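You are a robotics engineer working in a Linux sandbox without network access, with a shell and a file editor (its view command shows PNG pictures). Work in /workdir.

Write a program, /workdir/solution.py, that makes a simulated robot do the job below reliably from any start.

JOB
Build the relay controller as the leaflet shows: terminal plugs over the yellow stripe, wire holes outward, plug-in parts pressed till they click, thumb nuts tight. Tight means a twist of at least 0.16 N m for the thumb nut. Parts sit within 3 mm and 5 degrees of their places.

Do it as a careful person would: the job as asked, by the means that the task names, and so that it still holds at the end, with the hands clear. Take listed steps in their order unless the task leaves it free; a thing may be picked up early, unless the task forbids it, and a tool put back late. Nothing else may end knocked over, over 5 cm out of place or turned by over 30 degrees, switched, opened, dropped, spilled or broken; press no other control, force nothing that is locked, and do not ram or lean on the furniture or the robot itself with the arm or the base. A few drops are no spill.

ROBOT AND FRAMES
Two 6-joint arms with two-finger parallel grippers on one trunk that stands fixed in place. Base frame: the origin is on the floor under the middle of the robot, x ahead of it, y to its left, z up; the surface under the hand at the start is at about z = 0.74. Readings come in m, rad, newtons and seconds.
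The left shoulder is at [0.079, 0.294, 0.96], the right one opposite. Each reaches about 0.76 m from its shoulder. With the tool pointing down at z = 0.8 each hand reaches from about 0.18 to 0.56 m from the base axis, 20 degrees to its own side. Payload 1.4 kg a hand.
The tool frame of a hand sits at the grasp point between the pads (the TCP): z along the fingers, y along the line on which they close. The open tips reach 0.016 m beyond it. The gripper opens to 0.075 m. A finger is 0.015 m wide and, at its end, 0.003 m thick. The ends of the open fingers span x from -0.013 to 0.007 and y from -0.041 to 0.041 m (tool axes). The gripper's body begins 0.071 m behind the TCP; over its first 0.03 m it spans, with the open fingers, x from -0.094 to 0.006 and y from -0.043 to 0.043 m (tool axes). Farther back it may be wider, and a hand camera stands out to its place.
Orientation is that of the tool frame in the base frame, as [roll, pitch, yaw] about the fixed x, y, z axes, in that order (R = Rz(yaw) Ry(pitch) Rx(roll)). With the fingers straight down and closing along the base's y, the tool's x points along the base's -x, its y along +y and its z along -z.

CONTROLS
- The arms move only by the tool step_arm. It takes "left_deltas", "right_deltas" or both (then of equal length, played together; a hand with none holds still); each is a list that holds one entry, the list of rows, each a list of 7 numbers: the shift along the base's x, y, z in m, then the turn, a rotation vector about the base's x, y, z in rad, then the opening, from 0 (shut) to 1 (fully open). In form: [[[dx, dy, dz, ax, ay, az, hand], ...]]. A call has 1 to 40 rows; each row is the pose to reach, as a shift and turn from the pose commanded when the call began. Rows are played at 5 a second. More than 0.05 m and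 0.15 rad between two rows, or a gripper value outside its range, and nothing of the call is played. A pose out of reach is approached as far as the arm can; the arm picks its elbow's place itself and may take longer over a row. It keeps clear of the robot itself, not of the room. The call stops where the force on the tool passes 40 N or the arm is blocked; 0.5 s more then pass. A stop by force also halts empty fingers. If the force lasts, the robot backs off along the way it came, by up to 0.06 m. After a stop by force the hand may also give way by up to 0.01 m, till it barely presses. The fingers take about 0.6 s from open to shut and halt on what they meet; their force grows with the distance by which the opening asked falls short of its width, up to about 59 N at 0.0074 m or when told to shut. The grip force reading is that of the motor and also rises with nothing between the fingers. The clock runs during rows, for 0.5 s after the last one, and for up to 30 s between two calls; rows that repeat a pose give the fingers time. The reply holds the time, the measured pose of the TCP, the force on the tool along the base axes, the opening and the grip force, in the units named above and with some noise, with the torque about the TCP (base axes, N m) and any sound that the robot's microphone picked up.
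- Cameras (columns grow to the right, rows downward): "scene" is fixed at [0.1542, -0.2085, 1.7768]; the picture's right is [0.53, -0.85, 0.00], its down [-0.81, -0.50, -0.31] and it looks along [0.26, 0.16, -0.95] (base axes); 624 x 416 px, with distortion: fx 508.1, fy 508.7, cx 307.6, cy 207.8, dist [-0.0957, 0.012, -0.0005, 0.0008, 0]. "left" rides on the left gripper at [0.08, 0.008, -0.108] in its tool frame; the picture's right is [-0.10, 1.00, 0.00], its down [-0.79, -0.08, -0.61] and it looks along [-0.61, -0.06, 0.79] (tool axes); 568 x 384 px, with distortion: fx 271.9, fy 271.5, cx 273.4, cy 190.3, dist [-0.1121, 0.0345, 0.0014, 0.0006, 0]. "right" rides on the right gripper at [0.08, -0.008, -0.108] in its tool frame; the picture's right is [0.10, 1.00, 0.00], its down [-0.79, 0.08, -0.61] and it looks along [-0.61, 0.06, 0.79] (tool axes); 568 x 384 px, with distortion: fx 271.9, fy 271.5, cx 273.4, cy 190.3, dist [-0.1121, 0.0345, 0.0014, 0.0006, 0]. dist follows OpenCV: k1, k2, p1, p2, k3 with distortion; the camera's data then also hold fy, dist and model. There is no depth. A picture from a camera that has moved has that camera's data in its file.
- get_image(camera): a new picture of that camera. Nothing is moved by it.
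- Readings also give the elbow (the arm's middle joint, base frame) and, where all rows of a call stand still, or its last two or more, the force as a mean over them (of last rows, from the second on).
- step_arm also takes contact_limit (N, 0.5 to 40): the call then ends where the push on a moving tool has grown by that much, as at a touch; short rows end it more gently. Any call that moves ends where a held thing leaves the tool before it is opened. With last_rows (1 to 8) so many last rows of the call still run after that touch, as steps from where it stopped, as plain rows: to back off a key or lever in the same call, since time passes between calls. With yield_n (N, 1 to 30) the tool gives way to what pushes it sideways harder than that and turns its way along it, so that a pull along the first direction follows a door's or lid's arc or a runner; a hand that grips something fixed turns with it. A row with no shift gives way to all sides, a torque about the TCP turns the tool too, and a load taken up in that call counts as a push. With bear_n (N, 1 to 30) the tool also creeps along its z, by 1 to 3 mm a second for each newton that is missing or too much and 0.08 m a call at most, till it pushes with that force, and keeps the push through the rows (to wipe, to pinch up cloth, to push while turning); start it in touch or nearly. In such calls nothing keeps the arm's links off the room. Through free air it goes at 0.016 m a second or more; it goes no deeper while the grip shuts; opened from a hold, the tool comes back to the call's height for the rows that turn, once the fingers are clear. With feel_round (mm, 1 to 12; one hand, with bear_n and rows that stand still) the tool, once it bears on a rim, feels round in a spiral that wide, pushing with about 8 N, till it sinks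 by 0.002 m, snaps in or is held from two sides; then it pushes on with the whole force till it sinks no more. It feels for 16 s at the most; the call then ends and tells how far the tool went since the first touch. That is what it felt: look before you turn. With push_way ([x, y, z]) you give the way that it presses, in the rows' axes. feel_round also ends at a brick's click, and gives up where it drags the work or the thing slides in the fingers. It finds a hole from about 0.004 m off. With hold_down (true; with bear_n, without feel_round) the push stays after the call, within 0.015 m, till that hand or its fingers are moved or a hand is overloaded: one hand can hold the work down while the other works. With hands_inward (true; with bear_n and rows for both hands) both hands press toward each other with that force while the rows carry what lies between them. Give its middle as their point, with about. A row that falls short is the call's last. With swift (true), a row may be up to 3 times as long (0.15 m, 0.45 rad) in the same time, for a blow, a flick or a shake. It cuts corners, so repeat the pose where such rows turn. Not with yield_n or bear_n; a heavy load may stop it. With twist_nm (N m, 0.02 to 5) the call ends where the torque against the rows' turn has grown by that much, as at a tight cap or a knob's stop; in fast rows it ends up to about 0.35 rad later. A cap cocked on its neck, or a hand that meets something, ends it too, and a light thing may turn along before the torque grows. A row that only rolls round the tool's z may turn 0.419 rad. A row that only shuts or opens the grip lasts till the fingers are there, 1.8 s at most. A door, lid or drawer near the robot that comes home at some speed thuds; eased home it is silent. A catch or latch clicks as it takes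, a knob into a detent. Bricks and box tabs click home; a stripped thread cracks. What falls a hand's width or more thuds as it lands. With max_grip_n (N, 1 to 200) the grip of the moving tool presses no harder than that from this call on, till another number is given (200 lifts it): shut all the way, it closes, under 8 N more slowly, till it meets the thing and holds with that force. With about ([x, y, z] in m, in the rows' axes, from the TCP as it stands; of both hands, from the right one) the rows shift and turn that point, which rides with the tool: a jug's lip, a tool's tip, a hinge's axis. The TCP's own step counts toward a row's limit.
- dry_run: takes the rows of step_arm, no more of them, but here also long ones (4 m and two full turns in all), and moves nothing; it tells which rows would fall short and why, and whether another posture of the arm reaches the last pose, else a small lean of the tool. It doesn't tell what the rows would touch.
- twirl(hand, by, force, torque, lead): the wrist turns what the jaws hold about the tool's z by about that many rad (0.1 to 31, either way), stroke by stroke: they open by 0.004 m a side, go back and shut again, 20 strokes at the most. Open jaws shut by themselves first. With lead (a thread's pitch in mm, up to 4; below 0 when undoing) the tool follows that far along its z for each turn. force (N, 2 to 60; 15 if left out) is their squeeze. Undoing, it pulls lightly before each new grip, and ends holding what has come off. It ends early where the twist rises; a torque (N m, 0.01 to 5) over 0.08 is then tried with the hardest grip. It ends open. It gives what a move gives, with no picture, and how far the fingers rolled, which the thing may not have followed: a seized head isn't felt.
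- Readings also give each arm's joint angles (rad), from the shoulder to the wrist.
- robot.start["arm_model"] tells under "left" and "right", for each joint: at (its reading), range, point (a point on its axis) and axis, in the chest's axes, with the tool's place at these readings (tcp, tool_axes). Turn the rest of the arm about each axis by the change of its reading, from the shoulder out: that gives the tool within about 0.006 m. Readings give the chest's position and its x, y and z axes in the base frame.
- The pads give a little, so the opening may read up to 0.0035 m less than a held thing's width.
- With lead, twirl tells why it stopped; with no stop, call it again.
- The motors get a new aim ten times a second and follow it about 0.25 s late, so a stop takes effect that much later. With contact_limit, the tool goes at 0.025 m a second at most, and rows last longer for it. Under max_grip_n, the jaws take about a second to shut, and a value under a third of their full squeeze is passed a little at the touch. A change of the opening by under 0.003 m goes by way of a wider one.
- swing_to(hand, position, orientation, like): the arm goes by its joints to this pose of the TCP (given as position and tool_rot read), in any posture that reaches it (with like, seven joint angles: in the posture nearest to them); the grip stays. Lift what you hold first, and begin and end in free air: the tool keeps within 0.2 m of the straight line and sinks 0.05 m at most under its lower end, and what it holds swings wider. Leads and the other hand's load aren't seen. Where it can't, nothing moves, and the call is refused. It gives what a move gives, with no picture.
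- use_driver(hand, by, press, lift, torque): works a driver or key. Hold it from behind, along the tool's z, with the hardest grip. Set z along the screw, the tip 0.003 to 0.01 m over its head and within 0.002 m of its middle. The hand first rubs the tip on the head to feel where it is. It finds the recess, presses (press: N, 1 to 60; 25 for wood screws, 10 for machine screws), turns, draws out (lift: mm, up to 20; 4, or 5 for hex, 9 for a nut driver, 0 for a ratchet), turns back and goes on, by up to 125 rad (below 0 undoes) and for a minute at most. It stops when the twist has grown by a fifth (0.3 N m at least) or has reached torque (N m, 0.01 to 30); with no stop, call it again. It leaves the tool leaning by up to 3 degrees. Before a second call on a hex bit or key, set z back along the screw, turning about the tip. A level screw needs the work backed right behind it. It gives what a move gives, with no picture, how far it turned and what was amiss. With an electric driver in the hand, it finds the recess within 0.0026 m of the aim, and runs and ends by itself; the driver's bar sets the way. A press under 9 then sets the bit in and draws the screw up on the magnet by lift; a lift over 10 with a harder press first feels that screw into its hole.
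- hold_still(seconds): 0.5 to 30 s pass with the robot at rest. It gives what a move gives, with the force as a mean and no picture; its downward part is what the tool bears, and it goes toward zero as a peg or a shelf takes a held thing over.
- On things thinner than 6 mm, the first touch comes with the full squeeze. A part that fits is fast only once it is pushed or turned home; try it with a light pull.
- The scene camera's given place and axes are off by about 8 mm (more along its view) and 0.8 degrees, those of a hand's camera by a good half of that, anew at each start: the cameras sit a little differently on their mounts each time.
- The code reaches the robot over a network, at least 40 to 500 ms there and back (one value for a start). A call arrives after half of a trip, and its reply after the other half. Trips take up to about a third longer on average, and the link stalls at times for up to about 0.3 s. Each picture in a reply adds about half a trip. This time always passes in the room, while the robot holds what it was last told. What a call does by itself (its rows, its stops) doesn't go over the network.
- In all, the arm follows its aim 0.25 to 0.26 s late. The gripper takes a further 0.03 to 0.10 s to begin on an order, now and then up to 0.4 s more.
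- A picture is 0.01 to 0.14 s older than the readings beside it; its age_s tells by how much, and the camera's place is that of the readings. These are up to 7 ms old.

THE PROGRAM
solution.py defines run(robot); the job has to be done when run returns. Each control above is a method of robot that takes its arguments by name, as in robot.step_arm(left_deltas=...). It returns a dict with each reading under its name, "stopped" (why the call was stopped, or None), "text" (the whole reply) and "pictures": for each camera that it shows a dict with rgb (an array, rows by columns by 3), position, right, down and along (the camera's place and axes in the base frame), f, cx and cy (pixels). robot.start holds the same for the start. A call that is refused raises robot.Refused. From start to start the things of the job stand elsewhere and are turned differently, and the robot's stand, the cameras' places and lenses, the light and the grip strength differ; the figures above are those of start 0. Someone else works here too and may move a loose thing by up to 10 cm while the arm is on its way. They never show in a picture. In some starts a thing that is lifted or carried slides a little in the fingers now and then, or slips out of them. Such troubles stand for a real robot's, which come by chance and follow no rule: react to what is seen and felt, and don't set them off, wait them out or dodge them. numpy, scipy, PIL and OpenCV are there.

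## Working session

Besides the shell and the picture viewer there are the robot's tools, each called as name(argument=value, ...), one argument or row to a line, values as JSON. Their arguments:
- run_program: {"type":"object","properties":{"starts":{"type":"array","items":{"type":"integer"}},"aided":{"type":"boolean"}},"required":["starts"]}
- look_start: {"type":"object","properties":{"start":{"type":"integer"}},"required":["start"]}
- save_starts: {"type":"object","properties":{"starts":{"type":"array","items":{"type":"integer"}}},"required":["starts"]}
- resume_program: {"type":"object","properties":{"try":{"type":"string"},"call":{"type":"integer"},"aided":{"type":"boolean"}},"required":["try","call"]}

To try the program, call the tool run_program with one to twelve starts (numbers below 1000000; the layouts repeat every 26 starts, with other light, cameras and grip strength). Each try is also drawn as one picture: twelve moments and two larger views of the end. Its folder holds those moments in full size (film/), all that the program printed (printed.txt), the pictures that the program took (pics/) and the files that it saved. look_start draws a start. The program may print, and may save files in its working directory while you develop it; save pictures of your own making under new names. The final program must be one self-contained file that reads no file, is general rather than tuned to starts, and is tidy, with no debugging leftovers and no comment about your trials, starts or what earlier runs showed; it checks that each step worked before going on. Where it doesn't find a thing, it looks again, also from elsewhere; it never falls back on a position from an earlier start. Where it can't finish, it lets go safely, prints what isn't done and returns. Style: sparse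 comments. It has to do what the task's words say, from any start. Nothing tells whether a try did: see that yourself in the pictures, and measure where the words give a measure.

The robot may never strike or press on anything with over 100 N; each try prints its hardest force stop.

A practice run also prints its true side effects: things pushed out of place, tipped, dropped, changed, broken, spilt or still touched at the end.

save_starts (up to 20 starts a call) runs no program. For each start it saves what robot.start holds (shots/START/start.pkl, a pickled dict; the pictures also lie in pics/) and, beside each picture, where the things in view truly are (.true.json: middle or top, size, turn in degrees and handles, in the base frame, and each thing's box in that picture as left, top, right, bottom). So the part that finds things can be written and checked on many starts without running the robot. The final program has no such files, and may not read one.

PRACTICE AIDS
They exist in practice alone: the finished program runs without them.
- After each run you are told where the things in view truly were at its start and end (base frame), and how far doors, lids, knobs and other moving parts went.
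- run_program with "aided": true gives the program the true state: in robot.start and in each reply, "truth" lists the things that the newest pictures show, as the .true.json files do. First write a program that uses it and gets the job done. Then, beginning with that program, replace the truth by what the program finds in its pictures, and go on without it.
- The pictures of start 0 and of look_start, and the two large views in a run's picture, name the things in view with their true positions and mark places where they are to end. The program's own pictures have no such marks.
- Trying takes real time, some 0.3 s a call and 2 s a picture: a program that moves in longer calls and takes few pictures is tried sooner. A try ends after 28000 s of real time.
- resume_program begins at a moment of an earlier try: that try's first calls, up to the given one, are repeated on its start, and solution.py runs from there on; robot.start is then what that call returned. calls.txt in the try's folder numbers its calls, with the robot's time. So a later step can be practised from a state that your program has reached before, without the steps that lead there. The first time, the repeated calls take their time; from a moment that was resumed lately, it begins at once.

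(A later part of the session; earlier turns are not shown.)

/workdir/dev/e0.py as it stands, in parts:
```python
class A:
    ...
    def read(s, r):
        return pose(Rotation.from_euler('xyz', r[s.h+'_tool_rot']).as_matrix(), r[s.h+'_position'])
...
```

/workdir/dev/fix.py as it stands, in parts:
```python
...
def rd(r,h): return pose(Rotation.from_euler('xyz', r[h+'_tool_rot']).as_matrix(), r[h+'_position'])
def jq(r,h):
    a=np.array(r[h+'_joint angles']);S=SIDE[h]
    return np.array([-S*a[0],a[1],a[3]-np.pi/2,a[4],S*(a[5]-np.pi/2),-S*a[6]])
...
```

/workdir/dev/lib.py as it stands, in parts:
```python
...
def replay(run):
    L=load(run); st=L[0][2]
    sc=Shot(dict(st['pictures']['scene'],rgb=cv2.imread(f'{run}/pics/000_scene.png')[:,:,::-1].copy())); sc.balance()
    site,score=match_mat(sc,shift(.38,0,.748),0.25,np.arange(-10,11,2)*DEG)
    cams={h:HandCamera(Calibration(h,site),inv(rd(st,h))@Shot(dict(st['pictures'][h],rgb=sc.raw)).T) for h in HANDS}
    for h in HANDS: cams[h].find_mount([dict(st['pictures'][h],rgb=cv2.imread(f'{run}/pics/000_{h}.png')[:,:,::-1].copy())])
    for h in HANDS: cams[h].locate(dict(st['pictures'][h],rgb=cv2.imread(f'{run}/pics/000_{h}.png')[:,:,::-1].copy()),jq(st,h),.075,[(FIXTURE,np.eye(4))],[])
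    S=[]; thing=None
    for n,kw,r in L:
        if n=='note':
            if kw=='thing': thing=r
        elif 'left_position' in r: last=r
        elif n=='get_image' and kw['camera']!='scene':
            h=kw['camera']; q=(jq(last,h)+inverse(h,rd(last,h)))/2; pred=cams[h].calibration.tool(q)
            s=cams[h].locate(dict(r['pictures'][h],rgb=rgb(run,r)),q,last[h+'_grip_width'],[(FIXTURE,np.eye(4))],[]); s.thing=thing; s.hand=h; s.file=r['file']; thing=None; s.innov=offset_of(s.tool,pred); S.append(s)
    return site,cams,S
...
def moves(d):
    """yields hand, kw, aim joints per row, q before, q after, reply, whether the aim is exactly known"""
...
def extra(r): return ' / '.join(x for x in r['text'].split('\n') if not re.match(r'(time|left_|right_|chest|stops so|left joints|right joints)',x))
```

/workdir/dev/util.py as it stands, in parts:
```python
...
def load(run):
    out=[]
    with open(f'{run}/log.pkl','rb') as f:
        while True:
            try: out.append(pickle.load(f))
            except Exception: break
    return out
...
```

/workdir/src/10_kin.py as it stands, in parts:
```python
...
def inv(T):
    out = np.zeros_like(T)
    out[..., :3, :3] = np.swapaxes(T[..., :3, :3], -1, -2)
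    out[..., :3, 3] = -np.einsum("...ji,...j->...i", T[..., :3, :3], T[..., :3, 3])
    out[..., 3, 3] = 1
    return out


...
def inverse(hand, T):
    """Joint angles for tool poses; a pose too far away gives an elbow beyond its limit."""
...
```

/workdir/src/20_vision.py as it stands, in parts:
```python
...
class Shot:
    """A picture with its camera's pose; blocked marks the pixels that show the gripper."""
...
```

View /workdir/v/a.png

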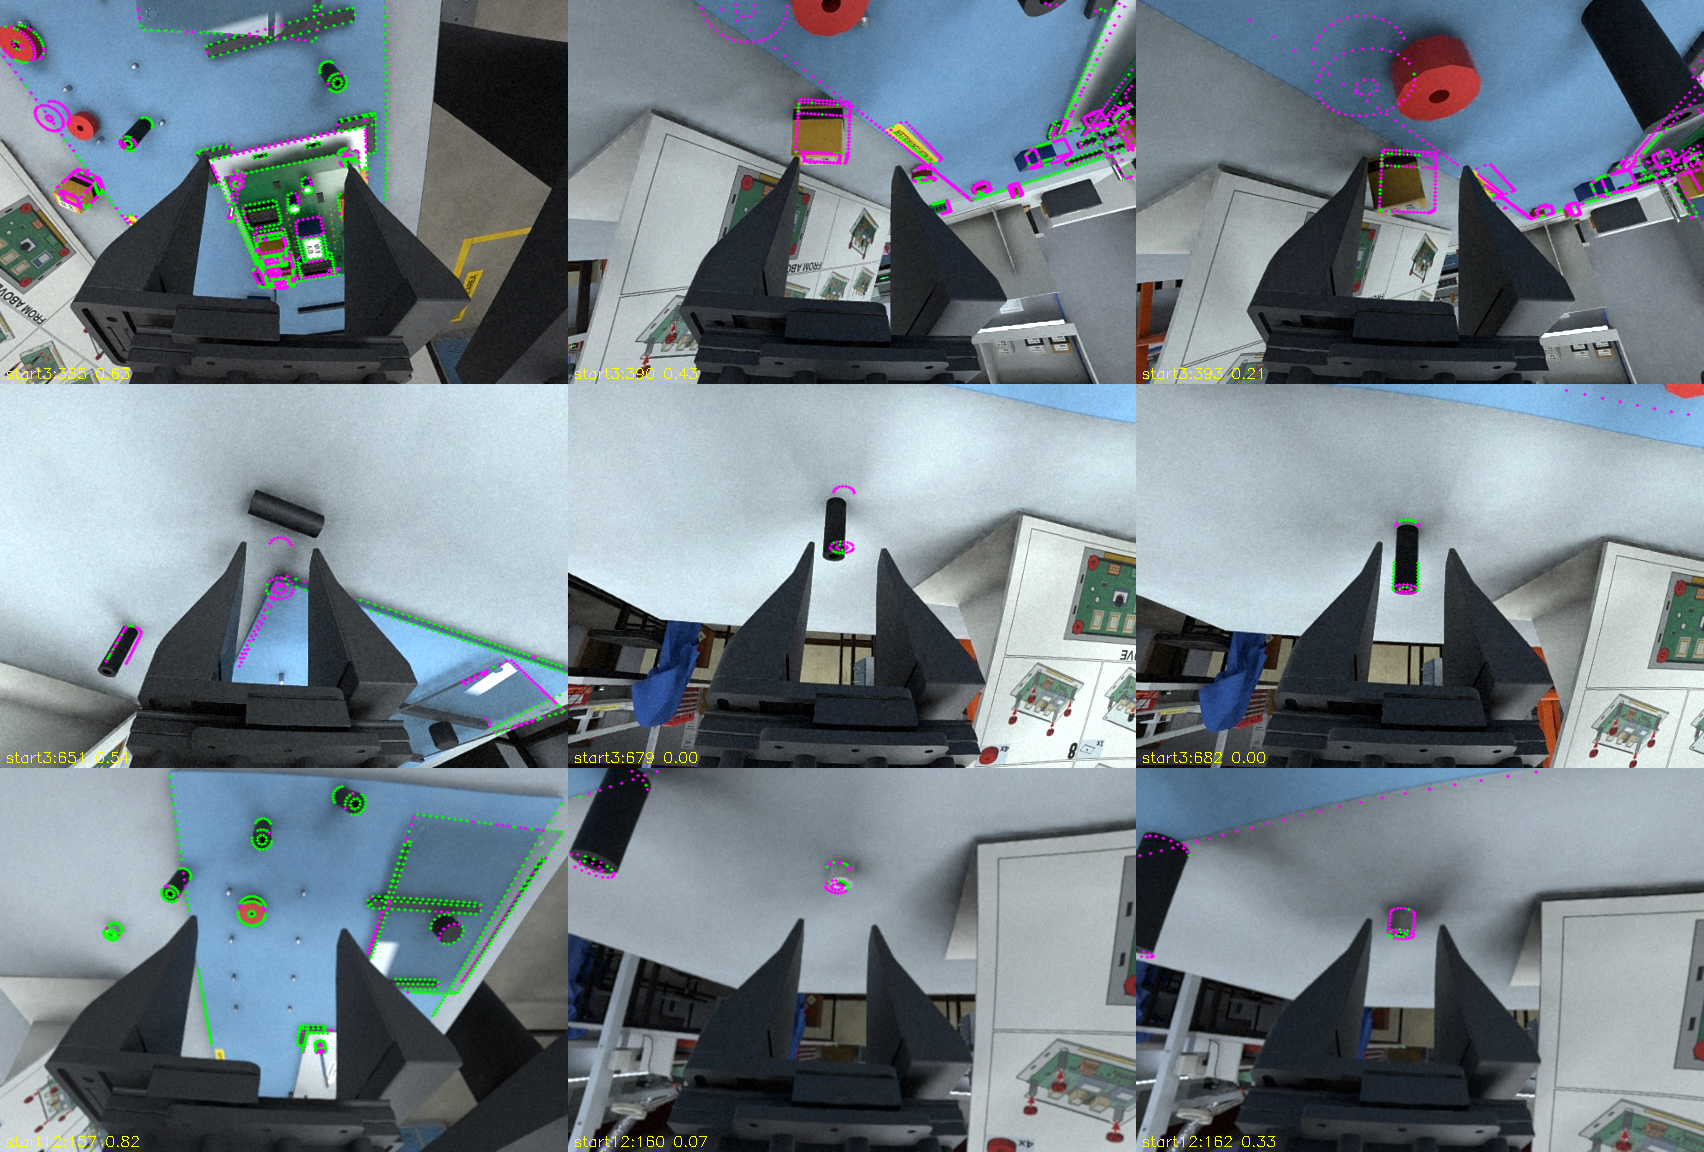

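```bash
cd /workdir; cat src/50_find.py src/60_plan.py
```

```text
# ---------------------------------------------------------------- finding parts

YAWS = turn(2, np.arange(24) * 15 * DEG)
# Upright, upside down, and on each of the four sides.
STANCES = np.array([turn(0, 0), turn(1, np.pi), *turn(1, [np.pi / 2, -np.pi / 2]), *turn(0, [np.pi / 2, -np.pi / 2])])
HALF_TURNS = np.array([np.eye(4), turn(0, np.pi), turn(1, np.pi), turn(2, np.pi)])
JITTER = np.random.default_rng(0).normal(size=(90, 6)) * (np.arange(90) > 0)[:, None]
LOOSE = spread(0.004, 0.15)
FLAT = spread((0.004, 0.004, 1e-5), (1e-4, 1e-4, 0.15))


class Part:
    def __init__(self, kind, T):
        self.kind, self.T, self.fitted = kind, T, False

    @property
    def centre(self):
        return apply(self.T, self.kind.shape.centre)


def about_centre(kind, T, turns):
    centre = pose(p=kind.patch)
    return T @ centre @ turns @ inv(centre)


def tidied(kind, T):
    """The same placement of a round part, with its y axis level and, if both ends are alike, its top up."""
    if kind.reversible and T[2, 2] < 0:
        T = about_centre(kind, T, HALF_TURNS[1])
    return T @ turn(2, np.arctan2(T[2, 1], T[2, 0])) if kind.round else T


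def squared(kind, T):
    """The nearest pose with one of the part's axes plumb, and how far it leans from that."""
    T = tidied(kind, T)
    k = np.argmax(abs(T[2, :3]))
    axis = np.cross(T[:3, k] * np.sign(T[2, k]), EZ)
    lean = np.arcsin(min(norm(axis), 1))
    return about_centre(kind, T, pose(rotation(T[:3, :3].T @ unit(axis) * lean))), lean


def nearest_shots(shots, point, others, count):
    seeing = [shot for shot in shots if shot.sees(point[None], others)[0]]
    return sorted(seeing, key=lambda shot: norm(shot.eye - point))[:count]


def neighbours(things, place):
    return [(shape, T) for shape, T in things
            if shape is not LEAFLET and norm(apply(T, shape.centre) - place) < 0.035 + norm(shape.size) / 2]


def unexplained(kind, shots, known):
    """The pictures without the known things that could be taken for this kind of part."""
    alike = [COLOUR_NAMES.index(c) for c in (("white", "any") if kind is SHORT_SPACER else (kind.colour,))]
    hulls = [apply(T, shape.hull(i, 0.001)) for shape, T in known
             for i in ([0] if shape.size.max() < 0.05 else np.flatnonzero(np.isin(shape.colour, alike)))
             if kind is not SHORT_SPACER or shape.half[i].max() < 0.04]
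    return [shot.without(hulls) for shot in shots]


def painted(paint, shots, poses):
    right, seen = paint.score(shots, poses)
    return right - 0.4 * seen


def climb(paint, shots, T, about, scales):
    """Moves a pose at random, by ever less, to where its colours fit the pictures best."""
    for shrink in (1, 0.7, 0.4):
        steps = JITTER * scales * shrink
        moves = np.tile(np.eye(4), (len(steps), 1, 1))
        moves[:, :3, :3] = Rotation.from_rotvec(steps[:, 3:]).as_matrix()
        centre = apply(T, about)
        moves[:, :3, 3] = centre + steps[:, :3] - moves[:, :3, :3] @ centre
        T = moves[painted(paint, shots, moves @ T).argmax()] @ T
    return T


def refine(kind, shots, T, ground, others, reaches=(5, 3, 2)):
    """Fits a part's pose, stands it on what is under it if it nearly does, and rates the result."""
    T, share = fit_pose(shots, kind.shape, T, reaches, LOOSE, others)
    flat, lean = squared(kind, T)
    gap = apply(flat, kind.shape.corners)[:, 2].min() - ground.height(apply(flat, kind.shape.centre))
    if not kind.large and lean < 8 * DEG and abs(gap) < 0.004:
        flat, flat_share = fit_pose(shots, kind.shape, raised(flat, -gap), (3, 2), FLAT, others)
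        if flat_share > 0.8 * share:
            T, share = flat, max(share, flat_share)
    return tidied(kind, T), share * kind.paint.rating(shots, T, others)


def identify(kind, shots, place, ground, others, hints=()):
    """The pose of such a part near this place that explains the pictures best, and its rating."""
    shots = unexplained(kind, nearest_shots(shots, place, [thing for thing in others if thing[0] is LEAFLET], 5), others)
    if not shots:
        return pose(p=place), 0.0
    others = neighbours(others, place)
    sectors = np.array_split(turn(2, np.arange(-21, 360 / kind.spins - 21, 3) * DEG), 4) if kind.large else [YAWS]
    stances = STANCES[[0] if kind.large else [0, 2] if kind.reversible else [0, 1, 2] if kind.round else range(6)]
    scales = np.array((0.003, 0.003, 0.003, 0.03, 0.03, 0.04) if kind.large else (0.003, 0.003, 0.0015, 0.08, 0.08, 0.15))

    def best_of(poses, count):
        poses = np.array(poses)
        return list(poses[np.argsort(-painted(kind.paint, shots, poses))[:count]])

    seeds = []
    for stance, yaws in itertools.product(stances, sectors):
        poses = yaws @ stance @ pose(p=-kind.patch)
        z = ground.height(place) + 0.004 * kind.large - apply(poses[0], kind.shape.corners)[:, 2].min()
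        seeds.append(climb(kind.paint, shots, best_of(shift(*place[:2], z) @ poses, 1)[0], kind.patch, scales))
    if not kind.large:
        seeds = best_of(seeds, 3)
        turned = [about_centre(kind, T, pose(rotation(T[2, :3] * np.pi / 2))) for T in seeds]
        seeds = best_of(seeds + [climb(kind.paint, shots, T, kind.patch, scales) for T in turned], 4)
    fits = []
    for T in [*seeds, *hints]:
        T = fit_pose(shots, kind.shape, T, (9, 6) if kind.large else (5,), LOOSE, others)[0]
        if not kind.large:
            T = max(about_centre(kind, T, HALF_TURNS), key=lambda twin: kind.paint.rating(shots, twin, others))
        fits.append(refine(kind, shots, T, ground, others, (4, 2, 2)))
    return max(fits, key=lambda fit: fit[1])


def certainty(kind, shots, T, others):
    """How much better this pose fits than the part turned round or over."""
    twins = HALF_TURNS[1:1 if kind.reversible or kind.large else 3 if kind.spins > 1 else 4]
    rivals = [kind.paint.rating(shots, twin, others) for twin in about_centre(kind, T, twins)]
    return kind.paint.rating(shots, T, others) - max(rivals, default=0)


def find_leaflet(shots):
    x, y, yaw = (a.ravel() for a in np.mgrid[0.22:0.4:0.012, -0.16:0.2:0.018, -0.36:0.37:0.06])
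    poses = turn(2, yaw) @ turn(1, -LEAFLET_SLOPE)
    poses[:, :3, 3] = np.c_[x, y, np.full(len(x), TABLE_Z)]
    shots = nearest_shots(shots, np.array([0.32, 0.0, 0.04]), (), 5)
    scores = np.concatenate([painted(LEAFLET_PRINT, shots, some) for some in np.array_split(poses, 8)])
    return climb(LEAFLET_PRINT, shots, poses[scores.argmax()], np.zeros(3), np.array([0.005, 0.008, 0, 0, 0, 0.03]))


class Evidence:
    """How the pictures colour each spot just above the ground."""

    CELL = 0.004

    def __init__(self, shots, low, high, ground, leaflet):
        grid = np.mgrid[low[0]:high[0]:self.CELL, low[1]:high[1]:self.CELL, :1][..., 0].transpose(1, 2, 0)
        grid[..., 2] = ndimage.grey_opening(ground.height(grid), 3) + 0.01
        self.grid, self.shots, self.views = grid, shots, []
        clear = (apply(inv(leaflet), grid)[..., 2] > 0) | (abs(apply(inv(leaflet), grid)[..., 1]) > 0.215)
        for shot in shots:
            uv = shot.project(grid)
            weight = shot.sees(grid, [(LEAFLET, leaflet)], uv) * clear / np.maximum(norm(grid - shot.eye), 0.25)
            self.views.append((np.int16(np.rint(uv)), np.float32(weight)))

    def places(self, kind, known):
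        """Spots that show the kind's colour, best first."""
        found, total = 0, 2
        for shot, (uv, weight) in zip(unexplained(kind, self.shots, known), self.views):
            weight = weight * shot.shows(uv)
            found, total = found + weight * shot.like(kind.colour, uv), total + weight
        span = min(np.median(kind.shape.size), 0.026)
        found = ndimage.gaussian_filter(found / total, 0.25 * span / self.CELL)
        peaks = (found == ndimage.maximum_filter(found, 2 * round(0.7 * span / self.CELL) + 1)) & (found > 0.1)
        return self.grid[peaks][np.argsort(-found[peaks])]


# ---------------------------------------------------------------- planning grips

TILTS = (np.arange(72) - 36) * 5 * DEG
CLOSINGS = np.array([turn(2, np.pi / 2), np.eye(4), turn(0, np.pi / 2)])
TO_PINCH = pose(p=PINCH)
REGRIP_COST = 4.0
RELEASE_GAP = 0.003
# Inexact grips for awkward parts, with what they cost: shifted, twisted or leaning.
FUDGES = [(TO_PINCH @ shift(x * MM, 0, 0) @ turn(2, twist * DEG) @ turn(0, lean * DEG) @ inv(TO_PINCH),
           abs(x) / 3 + (twist / 10) ** 2 + (lean / 10) ** 2)
          for x in (0, -3, 3) for twist in (0, -12, 12, -24, 24) for lean in (0, -10, 10, -20, 20) if not (x and lean)]


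def holds_of(kind):
    """Every way to pinch a part: the tool's pose in the part's frame, and the axis along which it closes."""
    holds, axes = [], []
    for axis, flip in itertools.product(np.flatnonzero(kind.spans)[int(kind.round):], HALF_TURNS[:2]):
        holds.append(pose(p=kind.shape.centre if axis == 2 else kind.pinch) @ CLOSINGS[axis] @ flip @ turn(1, TILTS))
        axes += [axis] * len(TILTS)
    return np.concatenate(holds) @ inv(TO_PINCH), np.array(axes)


def downward(tools):
    return (abs(tools[..., 2, 1]) < 0.45) & (tools[..., 2, 2] < -0.55)


def effort(arm, tools):
    """What it costs the arm to come down to these poses."""
    cost = np.full(tools.shape[:-2], np.inf)
    down = downward(tools)
    cost[down] = arm.strain(tools[down]) + 2.5 * np.arccos(-tools[down][:, 2, 2].clip(-1, 1)) ** 2
    return cost


def crowding(terrain, tools, width, floor=0.001):
    """A cost for tool poses that come near other things; infinite where they touch."""
    probes = gripper_probes(width)
    fingers, body = probes[:-len(BODY_PROBES)], BODY_PROBES
    cost = np.where(terrain.clearance(tools, fingers, 0.002) > floor, 0, np.inf)
    cost += 0.7 * (terrain.clearance(tools, fingers, 0.006) < floor)
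    return cost + np.interp(terrain.clearance(tools, body, 0.008), (0.004, 0.02), (1, 0), np.inf)


def cheapest(costs, extra):
    """The index and size of the least sum of a cost and an extra one that is slow to work out."""
    order = np.argsort(costs)[:np.isfinite(costs).sum()]
    best, least = None, np.inf
    for start in range(0, len(order), 150):
        some = order[start:start + 150]
        if costs[some[0]] >= least:
            break
        sums = costs[some] + extra(some)
        if sums.min() < least:
            best, least = some[sums.argmin()], sums.min()
    return best, least


class Grip:
    """A way to take a part, and once it is taken, the tool's pose in the part's frame."""

    def __init__(self, arm, part, hold, axis, gap, cost):
        self.arm, self.part, self.hold, self.axis, self.gap, self.cost = arm, part, hold, axis, gap, cost
        self.span, self.tries = part.kind.spans[axis], 0

    @property
    def holding(self):
        return abs(self.arm.width - self.span) < 0.005 and "left the tool" not in str(self.arm.stopped)

    @property
    def T(self):
        return self.arm.tool @ inv(self.hold)


class Plan:
    """The cheapest ways to get a kind of part to its goals, if need be by setting it down and taking it anew."""

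    def __init__(self, bench, kind, goals):
        self.bench, self.kind = bench, kind
        self.spins = turn(2, np.arange(kind.spins) * 2 * np.pi / kind.spins)
        self.goals = (np.array(goals)[:, None] @ self.spins).reshape(-1, 4, 4)
        if kind.reversible:
            self.goals = np.concatenate([self.goals, about_centre(kind, self.goals, HALF_TURNS[2])])
        self.holds, self.axes = holds_of(kind)
        terrain = bench.terrain()
        finish = np.array([[self.fitting(arm, hold, kind.spans[axis], terrain)[1] for hold, axis in zip(self.holds, self.axes)]
                           for arm in bench.arms])
        self.rests, taking, leaving = self.staging()
        self.held = finish
        for _ in range(4):
            self.resting = (taking + self.held[:, None]).min((0, 2)) + REGRIP_COST
            self.held = np.minimum(finish, (leaving + self.resting[:, None]).min(1, initial=np.inf))

    def fitting(self, arm, hold, span, terrain):
        """The best goal for a part that is held in this way, and its cost."""
        if not downward(hold) and not (self.kind.reversible and downward(HALF_TURNS[2] @ hold)):
            return None, np.inf
        if self.kind is NUT and hold[2, 2] > -np.cos(23 * DEG):
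            return None, np.inf
        tools = self.goals @ hold
        k, cost = cheapest(effort(arm, tools) + effort(arm, raised(tools, STUD_TOP - self.goals[0, 2, 3])),
                           lambda some: crowding(terrain, tools[some], span + 2 * RELEASE_GAP))
        return (None, cost) if k is None else (self.goals[k], cost)

    def spots(self):
        """Free places for setting a part down, spread over the mat."""
        if self.kind.large:
            return np.array([[-0.015, y, 0.008] for y in (0.245, -0.245)])
        grid = np.mgrid[-0.07:0.18:0.008, -0.36:0.36:0.008, :1].reshape(3, -1).T
        terrain = self.bench.terrain()
        grid = grid[(abs(terrain.height(grid, 0.026)) < 0.001) & (terrain.height(grid, 0.04) < 0.009)]
        wishes = [(0.11, y, 0) for y in (-0.12, 0, 0.12)] + [(-0.02, y, 0) for y in (-0.245, -0.15, 0.15, 0.245)]
        return grid[np.unique([norm(grid - wish).argmin() for wish in wishes])]

    def staging(self):
        """Poses in which a part can be set down, and what it costs each arm to take or leave it there with each hold."""
        kind, shape = self.kind, self.kind.shape
        stances = STANCES[[0] if kind.large else [0, 1, 2, 3] if kind.round else range(6)]
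        turns = (YAWS[:, None] @ stances @ pose(p=-shape.centre)).reshape(-1, 4, 4)
        turns[:, 2, 3] -= (shape.corners @ turns[:, 2, :3].T + turns[:, 2, 3]).min(0)
        across, along = (np.einsum("rij,hj->irh", turns[:, :3, :3], self.holds[:, :3, k]) for k in (1, 2))
        yaw = np.rint(np.arctan2(-across[0], across[1]) / (15 * DEG)).astype(int) % 24
        tilt = np.rint(np.arctan2(along[0] * across[1] - along[1] * across[0], -along[2]) / (5 * DEG) + 36).astype(int) % 72
        askew = np.where(abs(across[2]) < 0.1, 0, np.inf) + np.where(kind.round & (abs(turns[:, 2:3, 2]) < 0.5), 6, 0)
        terrain = self.bench.terrain(*self.bench.loose(kind)[:kind.large])
        rests, taking, leaving = [], [], []
        for spot in self.spots():
            tools = tool_pose(spot + 0.013 * EZ, np.arange(24)[:, None] * 15 * DEG, TILTS) @ inv(TO_PINCH)
            ease = np.array([effort(arm, tools) for arm in self.bench.arms])
            usable = np.isfinite(ease).any(0)
            ease[:, usable] += crowding(terrain, tools[usable], 0.036)
            tipped = np.min([np.roll(ease, k, -1) + 0.5 * k * k for k in self.tips()], 0)
            poses = pose(p=spot) @ turns
            free = terrain.clearance(poses, kind.paint.points, 0.006) > -0.001
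            rests.append(poses[free])
            taking.append((ease[:, yaw, tilt] + askew)[:, free])
            leaving.append((tipped[:, yaw, tilt] + askew)[:, free])
        return np.concatenate(rests), np.concatenate(taking, 1), np.concatenate(leaving, 1)

    def tips(self):
        """By how many steps of tilt a part may lean when it is let go, and still settle."""
        most = 0 if self.kind.large else 1 if self.kind is LONG_SPACER else 3
        return np.arange(-most, most + 1)

    def leaving(self, grip):
        """The best pose in which to let go of a held part for now, the pose that it settles in, and the cost."""
        terrain, tips = self.bench.terrain(), self.tips()
        tools = (self.rests[:, None] @ grip.hold @ TO_PINCH @ turn(1, tips * 5 * DEG) @ inv(TO_PINCH)).reshape(-1, 4, 4)
        costs = (self.resting[:, None] + 0.5 * tips ** 2).ravel() + effort(grip.arm, tools)
        width = grip.span + 2 * RELEASE_GAP

        def grounded(some):
            low = np.minimum(terrain.clearance(tools[some] @ inv(grip.hold), self.kind.paint.points, 0),
                             terrain.clearance(tools[some], gripper_probes(width)[:-len(BODY_PROBES)], 0.002) - 0.0015)
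            out = tools[some].copy()
            out[..., 2, 3] -= low
            return out

        def extra(some):
            drop = terrain.clearance(grounded(some) @ inv(grip.hold), self.kind.paint.points, 0)
            return crowding(terrain, grounded(some), width) + (drop / 0.003) ** 2

        k, cost = cheapest(costs, extra)
        return (None, None, cost) if k is None else (grounded(k) @ inv(grip.hold), self.rests[k // len(tips)], cost)

    def taking(self, part):
        """The best grip on a part as it lies."""
        grips = [self.best_grip(part, arm, held, FUDGES[:1]) for arm, held in zip(self.bench.arms, self.held)]
        if min(grip.cost for grip in grips) > 3 * REGRIP_COST:
            grips += [self.best_grip(part, arm, held, FUDGES[1:]) for arm, held in zip(self.bench.arms, self.held)]
        return min(grips, key=lambda grip: grip.cost)

    def best_grip(self, part, arm, held, fudges):
        kind, terrain = self.kind, self.bench.terrain(part)
        tools = (part.T @ (self.spins if kind.round else np.eye(4)[None]))[:, None] @ self.holds
        usable = downward(tools) & np.isfinite(held)
        index = np.tile(np.nonzero(usable)[1], len(fudges))
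        costs = np.repeat([cost for _, cost in fudges], usable.sum()) + held[index]
        tools = np.concatenate([tools[usable] @ fudge for fudge, _ in fudges])
        costs += effort(arm, tools) + 5 * tools[:, 2, 1] ** 2
        top = apply(part.T, kind.paint.points)[:, 2].max()
        rolling = kind.round and abs(part.T[2, 2]) < 0.7
        best = Grip(arm, part, None, 1, 0, np.inf)
        for axis, (gap, narrow) in itertools.product(np.unique(self.axes), ((0.011, 0), (0.007, 0.3), (0.003, 1.3))):
            width = kind.spans[axis] + 2 * gap
            fingers = np.vstack([gripper_probes(w)[:-len(BODY_PROBES)] for w in (width, kind.spans[axis])])
            highest = part.centre[2] - 0.001 if rolling and axis < 2 else top - 0.0035

            def clear(some):
                out = tools[some].copy()
                out[..., 2, 3] += np.maximum(0.002 - terrain.clearance(out, fingers, 0.002), 0)
                return out

            def extra(some):
                out = clear(some)
                depth = highest - (out[:, 2, :3] @ fingers.T + out[:, 2, 3:]).min(1)
                return crowding(terrain, out, width) + np.interp(depth, (0, 0.003), (2, 0), np.inf)

            k, cost = cheapest(np.where((self.axes[index] == axis) & (costs + narrow < best.cost), costs + narrow, np.inf), extra)
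            if cost < best.cost:
                best = Grip(arm, part, inv(part.T) @ clear(k), axis, gap, cost)
        return best
```

```bash
cd /workdir; sed -n 100,164p src/10_kin.py; cat > t35.py <<'E'
exec(open('dev/lib.py').read())
import sys
d=sys.argv[1]; rs=[tuple(map(int,a.split('-'))) for a in sys.argv[2:]]
L=[x for x in load('runs/'+d) if x[0]!='note']
for i,h,kw,A,q0,q1,r,ok in moves('runs/'+d):
    if any(a<=i<=b for a,b in rs):
        t0=[x[2]['time'] for x in L[:i] if 'time' in x[2]][-1]
        print(i,h[0],len(A),'%.1fs'%(r['time']-t0),'minq2 %.2f'%A[:,2].min(),'aim',A[-1],'got',jq(r,h),r[h+'_ft_force'],extra(r)[:60])
    if i>rs[-1][1]: break
E
python t35.py 015_start3 335-353 580-600 615-630
```

```text
def wrap(angle, period=2 * np.pi):
    return (angle + period / 2) % period - period / 2


# ---------------------------------------------------------------- kinematics

LINKS = np.array([[0.02, 0, 0], [0, 0, 0.264], [0.245, 0, 0.06], [0.074, 0, 0], [0, 0, 0], [0.1663, 0, -0.044]])
JOINT_AXES = (2, 1, 1, 1, 2, 0)
FLANGE = pose([[0, 0, 1], [0, 1, 0], [-1, 0, 0]])
Q_LOW = np.array([-2.5, -1.53, -1.26, -1.535, -1.535, -2.059])
Q_HIGH = np.array([2.5, 2.05, 1.48, 1.535, 1.535, 2.059])


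def shoulder(hand):
    return np.array([0.06, 0.3 * SIDE[hand], 0.96])


def joint_frames(hand, q):
    """The frames just behind each joint, then that of the tool."""
    q = np.asarray(q)
    T, frames = pose(p=shoulder(hand)), []
    for j in range(6):
        T = T @ turn(JOINT_AXES[j], q[..., j])
        frames.append(T)
        T = T @ pose(p=LINKS[j])
    return frames + [T @ FLANGE]


def forward(hand, q):
    return joint_frames(hand, q)[-1]


def inverse(hand, T):
    """Joint angles for tool poses; a pose too far away gives an elbow beyond its limit."""
    R = T[..., :3, :3] @ FLANGE[:3, :3].T
    wrist = T[..., :3, 3] - R @ LINKS[5] - shoulder(hand)
    q1 = np.arctan2(wrist[..., 1], wrist[..., 0])
    R = turn(2, -q1)[..., :3, :3] @ R
    pitch = np.arctan2(-R[..., 2, 0], R[..., 0, 0])
    q5 = np.arcsin(np.clip(R[..., 1, 0], -1, 1))
    q6 = np.arctan2(-R[..., 1, 2], R[..., 1, 1])
    out = norm(wrist[..., :2]) - LINKS[0, 0] - LINKS[3, 0] * np.cos(pitch)
    up = wrist[..., 2] + LINKS[3, 0] * np.sin(pitch)
    a, b = norm(LINKS[1]), norm(LINKS[2])
    bend = np.arccos(np.clip((out ** 2 + up ** 2 - a * a - b * b) / (2 * a * b), -1, 1))
    q2 = np.arctan2(out, up) - np.arctan2(b * np.sin(bend), a + b * np.cos(bend))
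    q3 = bend - np.arctan2(LINKS[2, 0], LINKS[2, 2])
    return np.stack([q1, q2, q3, pitch - q2 - q3, q5, q6], -1)


def joint_margin(q):
    return np.minimum(q - Q_LOW, Q_HIGH - q).min(-1)


def feasible(q):
    """The nearest angles within the limits; an overstretched arm keeps its direction."""
    short = np.maximum(Q_LOW[2] + 0.015 - q[..., 2:3], 0)
    return np.clip(q + short * [0, -0.49, 1, -0.51, 0, 0], Q_LOW + 0.015, Q_HIGH - 0.015)


def tool_pose(p, yaw=0.0, tilt=0.0):
    """Fingers down, tipped away from the camera by tilt, then turned by yaw."""
    return pose(p=p) @ turn(2, yaw) @ turn(1, np.pi - np.asarray(tilt))

337 r 20 6.0s minq2 -0.81 aim [ 0.52  0.98 -0.79  1.2  -0.43  1.42] got [ 0.51  0.99 -0.78  1.2  -0.43  1.41] [8.0, 5.0, 1.6] 
340 r 17 5.7s minq2 -0.75 aim [ 0.53  0.5   0.05  0.94  0.01 -0.66] got [ 0.53  0.51  0.04  0.95 -0.   -0.65] [6.5, 3.4, -1.1] 
343 r 9 4.1s minq2 -0.97 aim [ 0.2   1.2  -0.89  0.8   0.55 -0.44] got [ 0.21  1.2  -0.87  0.8   0.54 -0.44] [-1.1, -0.2, 1.4] 
347 r 17 5.8s minq2 -1.14 aim [ 0.2   1.34 -1.01  0.82  0.57 -0.53] got [ 0.2   1.37 -1.01  0.83  0.56 -0.53] [13.0, 3.1, -2.6] 
348 r 2 1.3s minq2 -1.04 aim [ 0.2   1.34 -1.04  0.87  0.56 -0.53] got [ 0.2   1.34 -1.01  0.86  0.56 -0.53] [-4.8, -1.5, -0.2] 
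350 r 12 2.8s minq2 -1.19 aim [ 0.21  1.4  -1.12  0.88  0.57 -0.52] got [ 0.2   1.36 -1.05  0.92  0.57 -0.52] [-1.0, -0.6, -4.6] stopped in row 6 (right hand): the force on the tool passed 
351 r 4 2.3s minq2 -1.23 aim [ 0.2   1.32 -1.23  1.08  0.57 -0.52] got [ 0.2   1.29 -1.05  1.03  0.57 -0.52] [-9.5, -0.5, -5.0] stopped in row 4 (right hand): the force on the tool passed 
581 r 17 5.8s minq2 -0.76 aim [-0.18  1.07 -0.76  0.76  0.13 -0.23] got [-0.17  1.05 -0.75  0.77  0.12 -0.23] [-12.7, 2.7, -0.6] 
584 r 12 4.4s minq2 -0.76 aim [-0.43  0.96 -0.75  1.46  0.4  -1.93] got [-0.43  0.98 -0.76  1.43  0.39 -1.92] [5.7, -2.3, -0.8] 
587 r 6 3.3s minq2 -1.18 aim [-0.13  1.32 -1.18  1.36 -0.01 -1.93] got [-0.14  1.25 -1.13  1.29 -0.01 -1.93] [-9.8, 1.6, 4.7] 
593 r 7 5.3s minq2 -1.12 aim [-0.15  1.29 -0.99  1.19 -0.   -1.92] got [-0.15  1.25 -0.92  1.06 -0.01 -1.92] [1.0, -0.1, 1.1] 
594 r 2 1.3s minq2 -0.97 aim [-0.15  1.23 -0.97  1.12 -0.01 -1.92] got [-0.15  1.24 -0.91  1.03 -0.01 -1.92] [3.4, -0.3, -1.5] 
596 r 11 3.9s minq2 -0.99 aim [-0.13  1.26 -0.9   1.15 -0.   -1.92] got [-0.14  1.23 -0.85  1.07 -0.01 -1.92] [-8.5, 0.4, 1.8] 
598 r 21 5.6s minq2 -1.00 aim [-0.14  1.3  -1.    1.2  -0.   -1.93] got [-0.14  1.26 -0.92  1.1  -0.01 -1.92] [-10.7, 1.2, 0.2] 
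599 r 12 3.3s minq2 -1.00 aim [-0.14  1.3  -1.    1.2  -0.   -1.93] got [-0.14  1.27 -0.93  1.1  -0.01 -1.92] [-8.9, 1.4, 0.3] 
600 r 10 2.8s minq2 -1.00 aim [-0.14  1.3  -1.    1.2  -0.   -1.93] got [-0.14  1.27 -0.93  1.1  -0.01 -1.92] [-12.0, 1.9, 1.2] 
616 r 6 3.8s minq2 -0.79 aim [ 0.11  0.89 -0.61  1.37 -0.43  1.97] got [ 0.08  0.98 -0.77  1.41 -0.39  1.95] [3.7, 0.0, 1.2] 
619 r 21 4.0s minq2 -0.99 aim [-0.    1.18 -0.99  1.    0.33 -0.75] got [ 0.04  1.3  -1.15  1.25 -0.08  0.73] [-7.5, -0.2, -1.8] stopped in row 11 (right hand): the force on the tool passed
622 r 8 2.8s minq2 -1.16 aim [-0.    1.24 -1.02  0.73  0.02  0.02] got [ 0.    1.27 -1.03  0.73  0.02  0.03] [12.6, 0.3, -0.8] 
625 r 7 3.3s minq2 -1.07 aim [-0.01  1.31 -0.96  0.63  0.01  0.01] got [-0.01  1.33 -0.98  0.64  0.02  0.03] [11.8, 0.2, 1.0] 
626 r 2 1.2s minq2 -1.02 aim [-0.01  1.31 -1.02  0.69  0.02  0.03] got [-0.01  1.31 -1.    0.67  0.03  0.03] [-2.6, 0.6, 0.0] 
628 r 15 2.9s minq2 -1.24 aim [-0.    1.38 -1.16  0.72 -0.    0.04] got [-0.    1.37 -1.06  0.73  0.03  0.04] [-2.9, 0.2, -4.7] stopped in row 7 (right hand): the force on the tool passed 
629 r 3 2.4s minq2 -1.16 aim [-0.    1.29 -1.16  0.83  0.03  0.04] got [-0.    1.26 -1.09  0.79  0.03  0.04] [4.1, 0.2, -1.6] stopped in row 3 (right hand): the force on the tool passed 
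```

```bash
cd /workdir; cat > t36.py <<'E'
exec(open('dev/lib.py').read())
L=[x for x in load('runs/015_start3') if x[0]!='note']
print(L[587][2]['text'].replace('\n',' / ')[-560:])
st=L[0][2]; nom=inv(rd(st,'right'))@Shot(dict(st['pictures']['right'],rgb=np.zeros((384,568,3),np.uint8))).T
for i in list(range(343,351))+list(range(586,598))+list(range(615,621)):
    n,kw,r=L[i]
    if n=='get_image':
        T=Shot(dict(r['pictures']['right'],rgb=np.zeros((384,568,3),np.uint8))).T@inv(nom); print(i,n,inverse('right',T),T[:3,3]*1e3)
    elif n=='dry_run': print(i,r['text'][:150])
    else: print(i,n,r['time'],r['right_joint angles'],r['right_position'])
E
python t36.py
```

```text
 0.3359, 1.221] / right_position: [0.6223, -0.4218, 0.8399] / right_tool_rot: [-2.997, -0.068, -1.36] / right_ft_force: [-9.8, 1.6, 4.7] / right_moment: [0.01, -0.25, -0.01] / right_grip_width: 0.035 / right_finger_force: 0.0 / right_joint angles: [-0.138, 1.246, 0.0, 0.445, 1.292, 1.585, -1.925] / right_elbow: [0.3279, -0.337, 1.0441] / right joints allow a turn about the tool's z of: [0.0, 0.0] / chest position: [-0.0001, 0.0002, 0.96] / chest axes: [[1.0, 0.0, 0.0001], [0.0, 1.0, -0.0001], [-0.0001, 0.0001, 1.0]] / stops so far: 2, the hardest at 40 N
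343 step_arm 544.1 [0.209, 1.203, 0.0, 0.702, 0.798, 1.033, -0.438] [0.6107, -0.1124, 0.81]
344 get_image [ 0.21  1.21 -0.86  0.8   0.54 -0.44] [ 606.99 -113.2   804.67]
345 get_image [ 0.21  1.21 -0.88  0.81  0.54 -0.44] [ 609.46 -112.7   807.4 ]
346 get_image [ 0.21  1.21 -0.88  0.81  0.54 -0.44] [ 609.48 -112.8   807.51]
347 step_arm 549.9 [0.201, 1.372, 0.0, 0.562, 0.829, 1.007, -0.525] [0.6121, -0.1165, 0.7568]
348 step_arm 551.2 [0.202, 1.337, 0.0, 0.56, 0.859, 1.007, -0.525] [0.6124, -0.1155, 0.7754]
349 get_image [ 0.2   1.35 -1.03  0.87  0.56 -0.53] [ 612.4  -115.56  775.02]
350 step_arm 554.0 [0.202, 1.365, 0.0, 0.517, 0.915, 0.997, -0.524] [0.6046, -0.1154, 0.7713]
586 every row is in reach
587 step_arm 924.7 [-0.138, 1.246, 0.0, 0.445, 1.292, 1.585, -1.925] [0.6223, -0.4218, 0.8399]
588 get_image [-0.14  1.25 -1.16  1.28 -0.02 -1.93] [ 631.89 -424.27  850.73]
589 get_image [-0.14  1.27 -1.17  1.26 -0.02 -1.92] [ 636.01 -425.35  842.46]
590 get_image [-0.14  1.28 -1.15  1.26 -0.02 -1.93] [ 629.94 -424.62  827.71]
591 get_image [-0.14  1.31 -1.1   1.26 -0.03 -1.92] [ 613.01 -423.18  796.08]
592 get_image [-0.14  1.31 -1.1   1.26 -0.02 -1.92] [ 615.64 -423.52  801.89]
593 step_arm 930.0 [-0.147, 1.248, 0.0, 0.651, 1.056, 1.583, -1.918] [0.6284, -0.4275, 0.7885]
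594 step_arm 931.3 [-0.148, 1.237, 0.0, 0.665, 1.026, 1.585, -1.918] [0.633, -0.4295, 0.7921]
595 get_image [-0.15  1.25 -0.92  1.04 -0.02 -1.92] [ 633.14 -430.25  791.98]
596 step_arm 935.2 [-0.14, 1.23, 0.0, 0.724, 1.068, 1.585, -1.916] [0.6103, -0.4215, 0.7759]
597 get_image [-0.14  1.24 -0.86  1.08 -0.02 -1.92] [ 610.39 -422.26  775.85]
615 every row is in reach
616 step_arm 967.7 [0.082, 0.983, 0.0, 0.801, 1.414, 1.958, 1.953] [0.5548, -0.2842, 0.8694]
617 get_image [ 0.08  0.98 -0.77  1.41 -0.39  1.95] [ 554.32 -284.12  868.32]
618 every row is in reach
619 step_arm 971.7 [0.042, 1.302, 0.0, 0.424, 1.251, 1.648, 0.728] [0.5919, -0.2618, 0.8075]
620 swing_to 972.9 [0.042, 1.316, 0.0, 0.49, 1.216, 1.632, 0.737] [0.5826, -0.2586, 0.7839]
```

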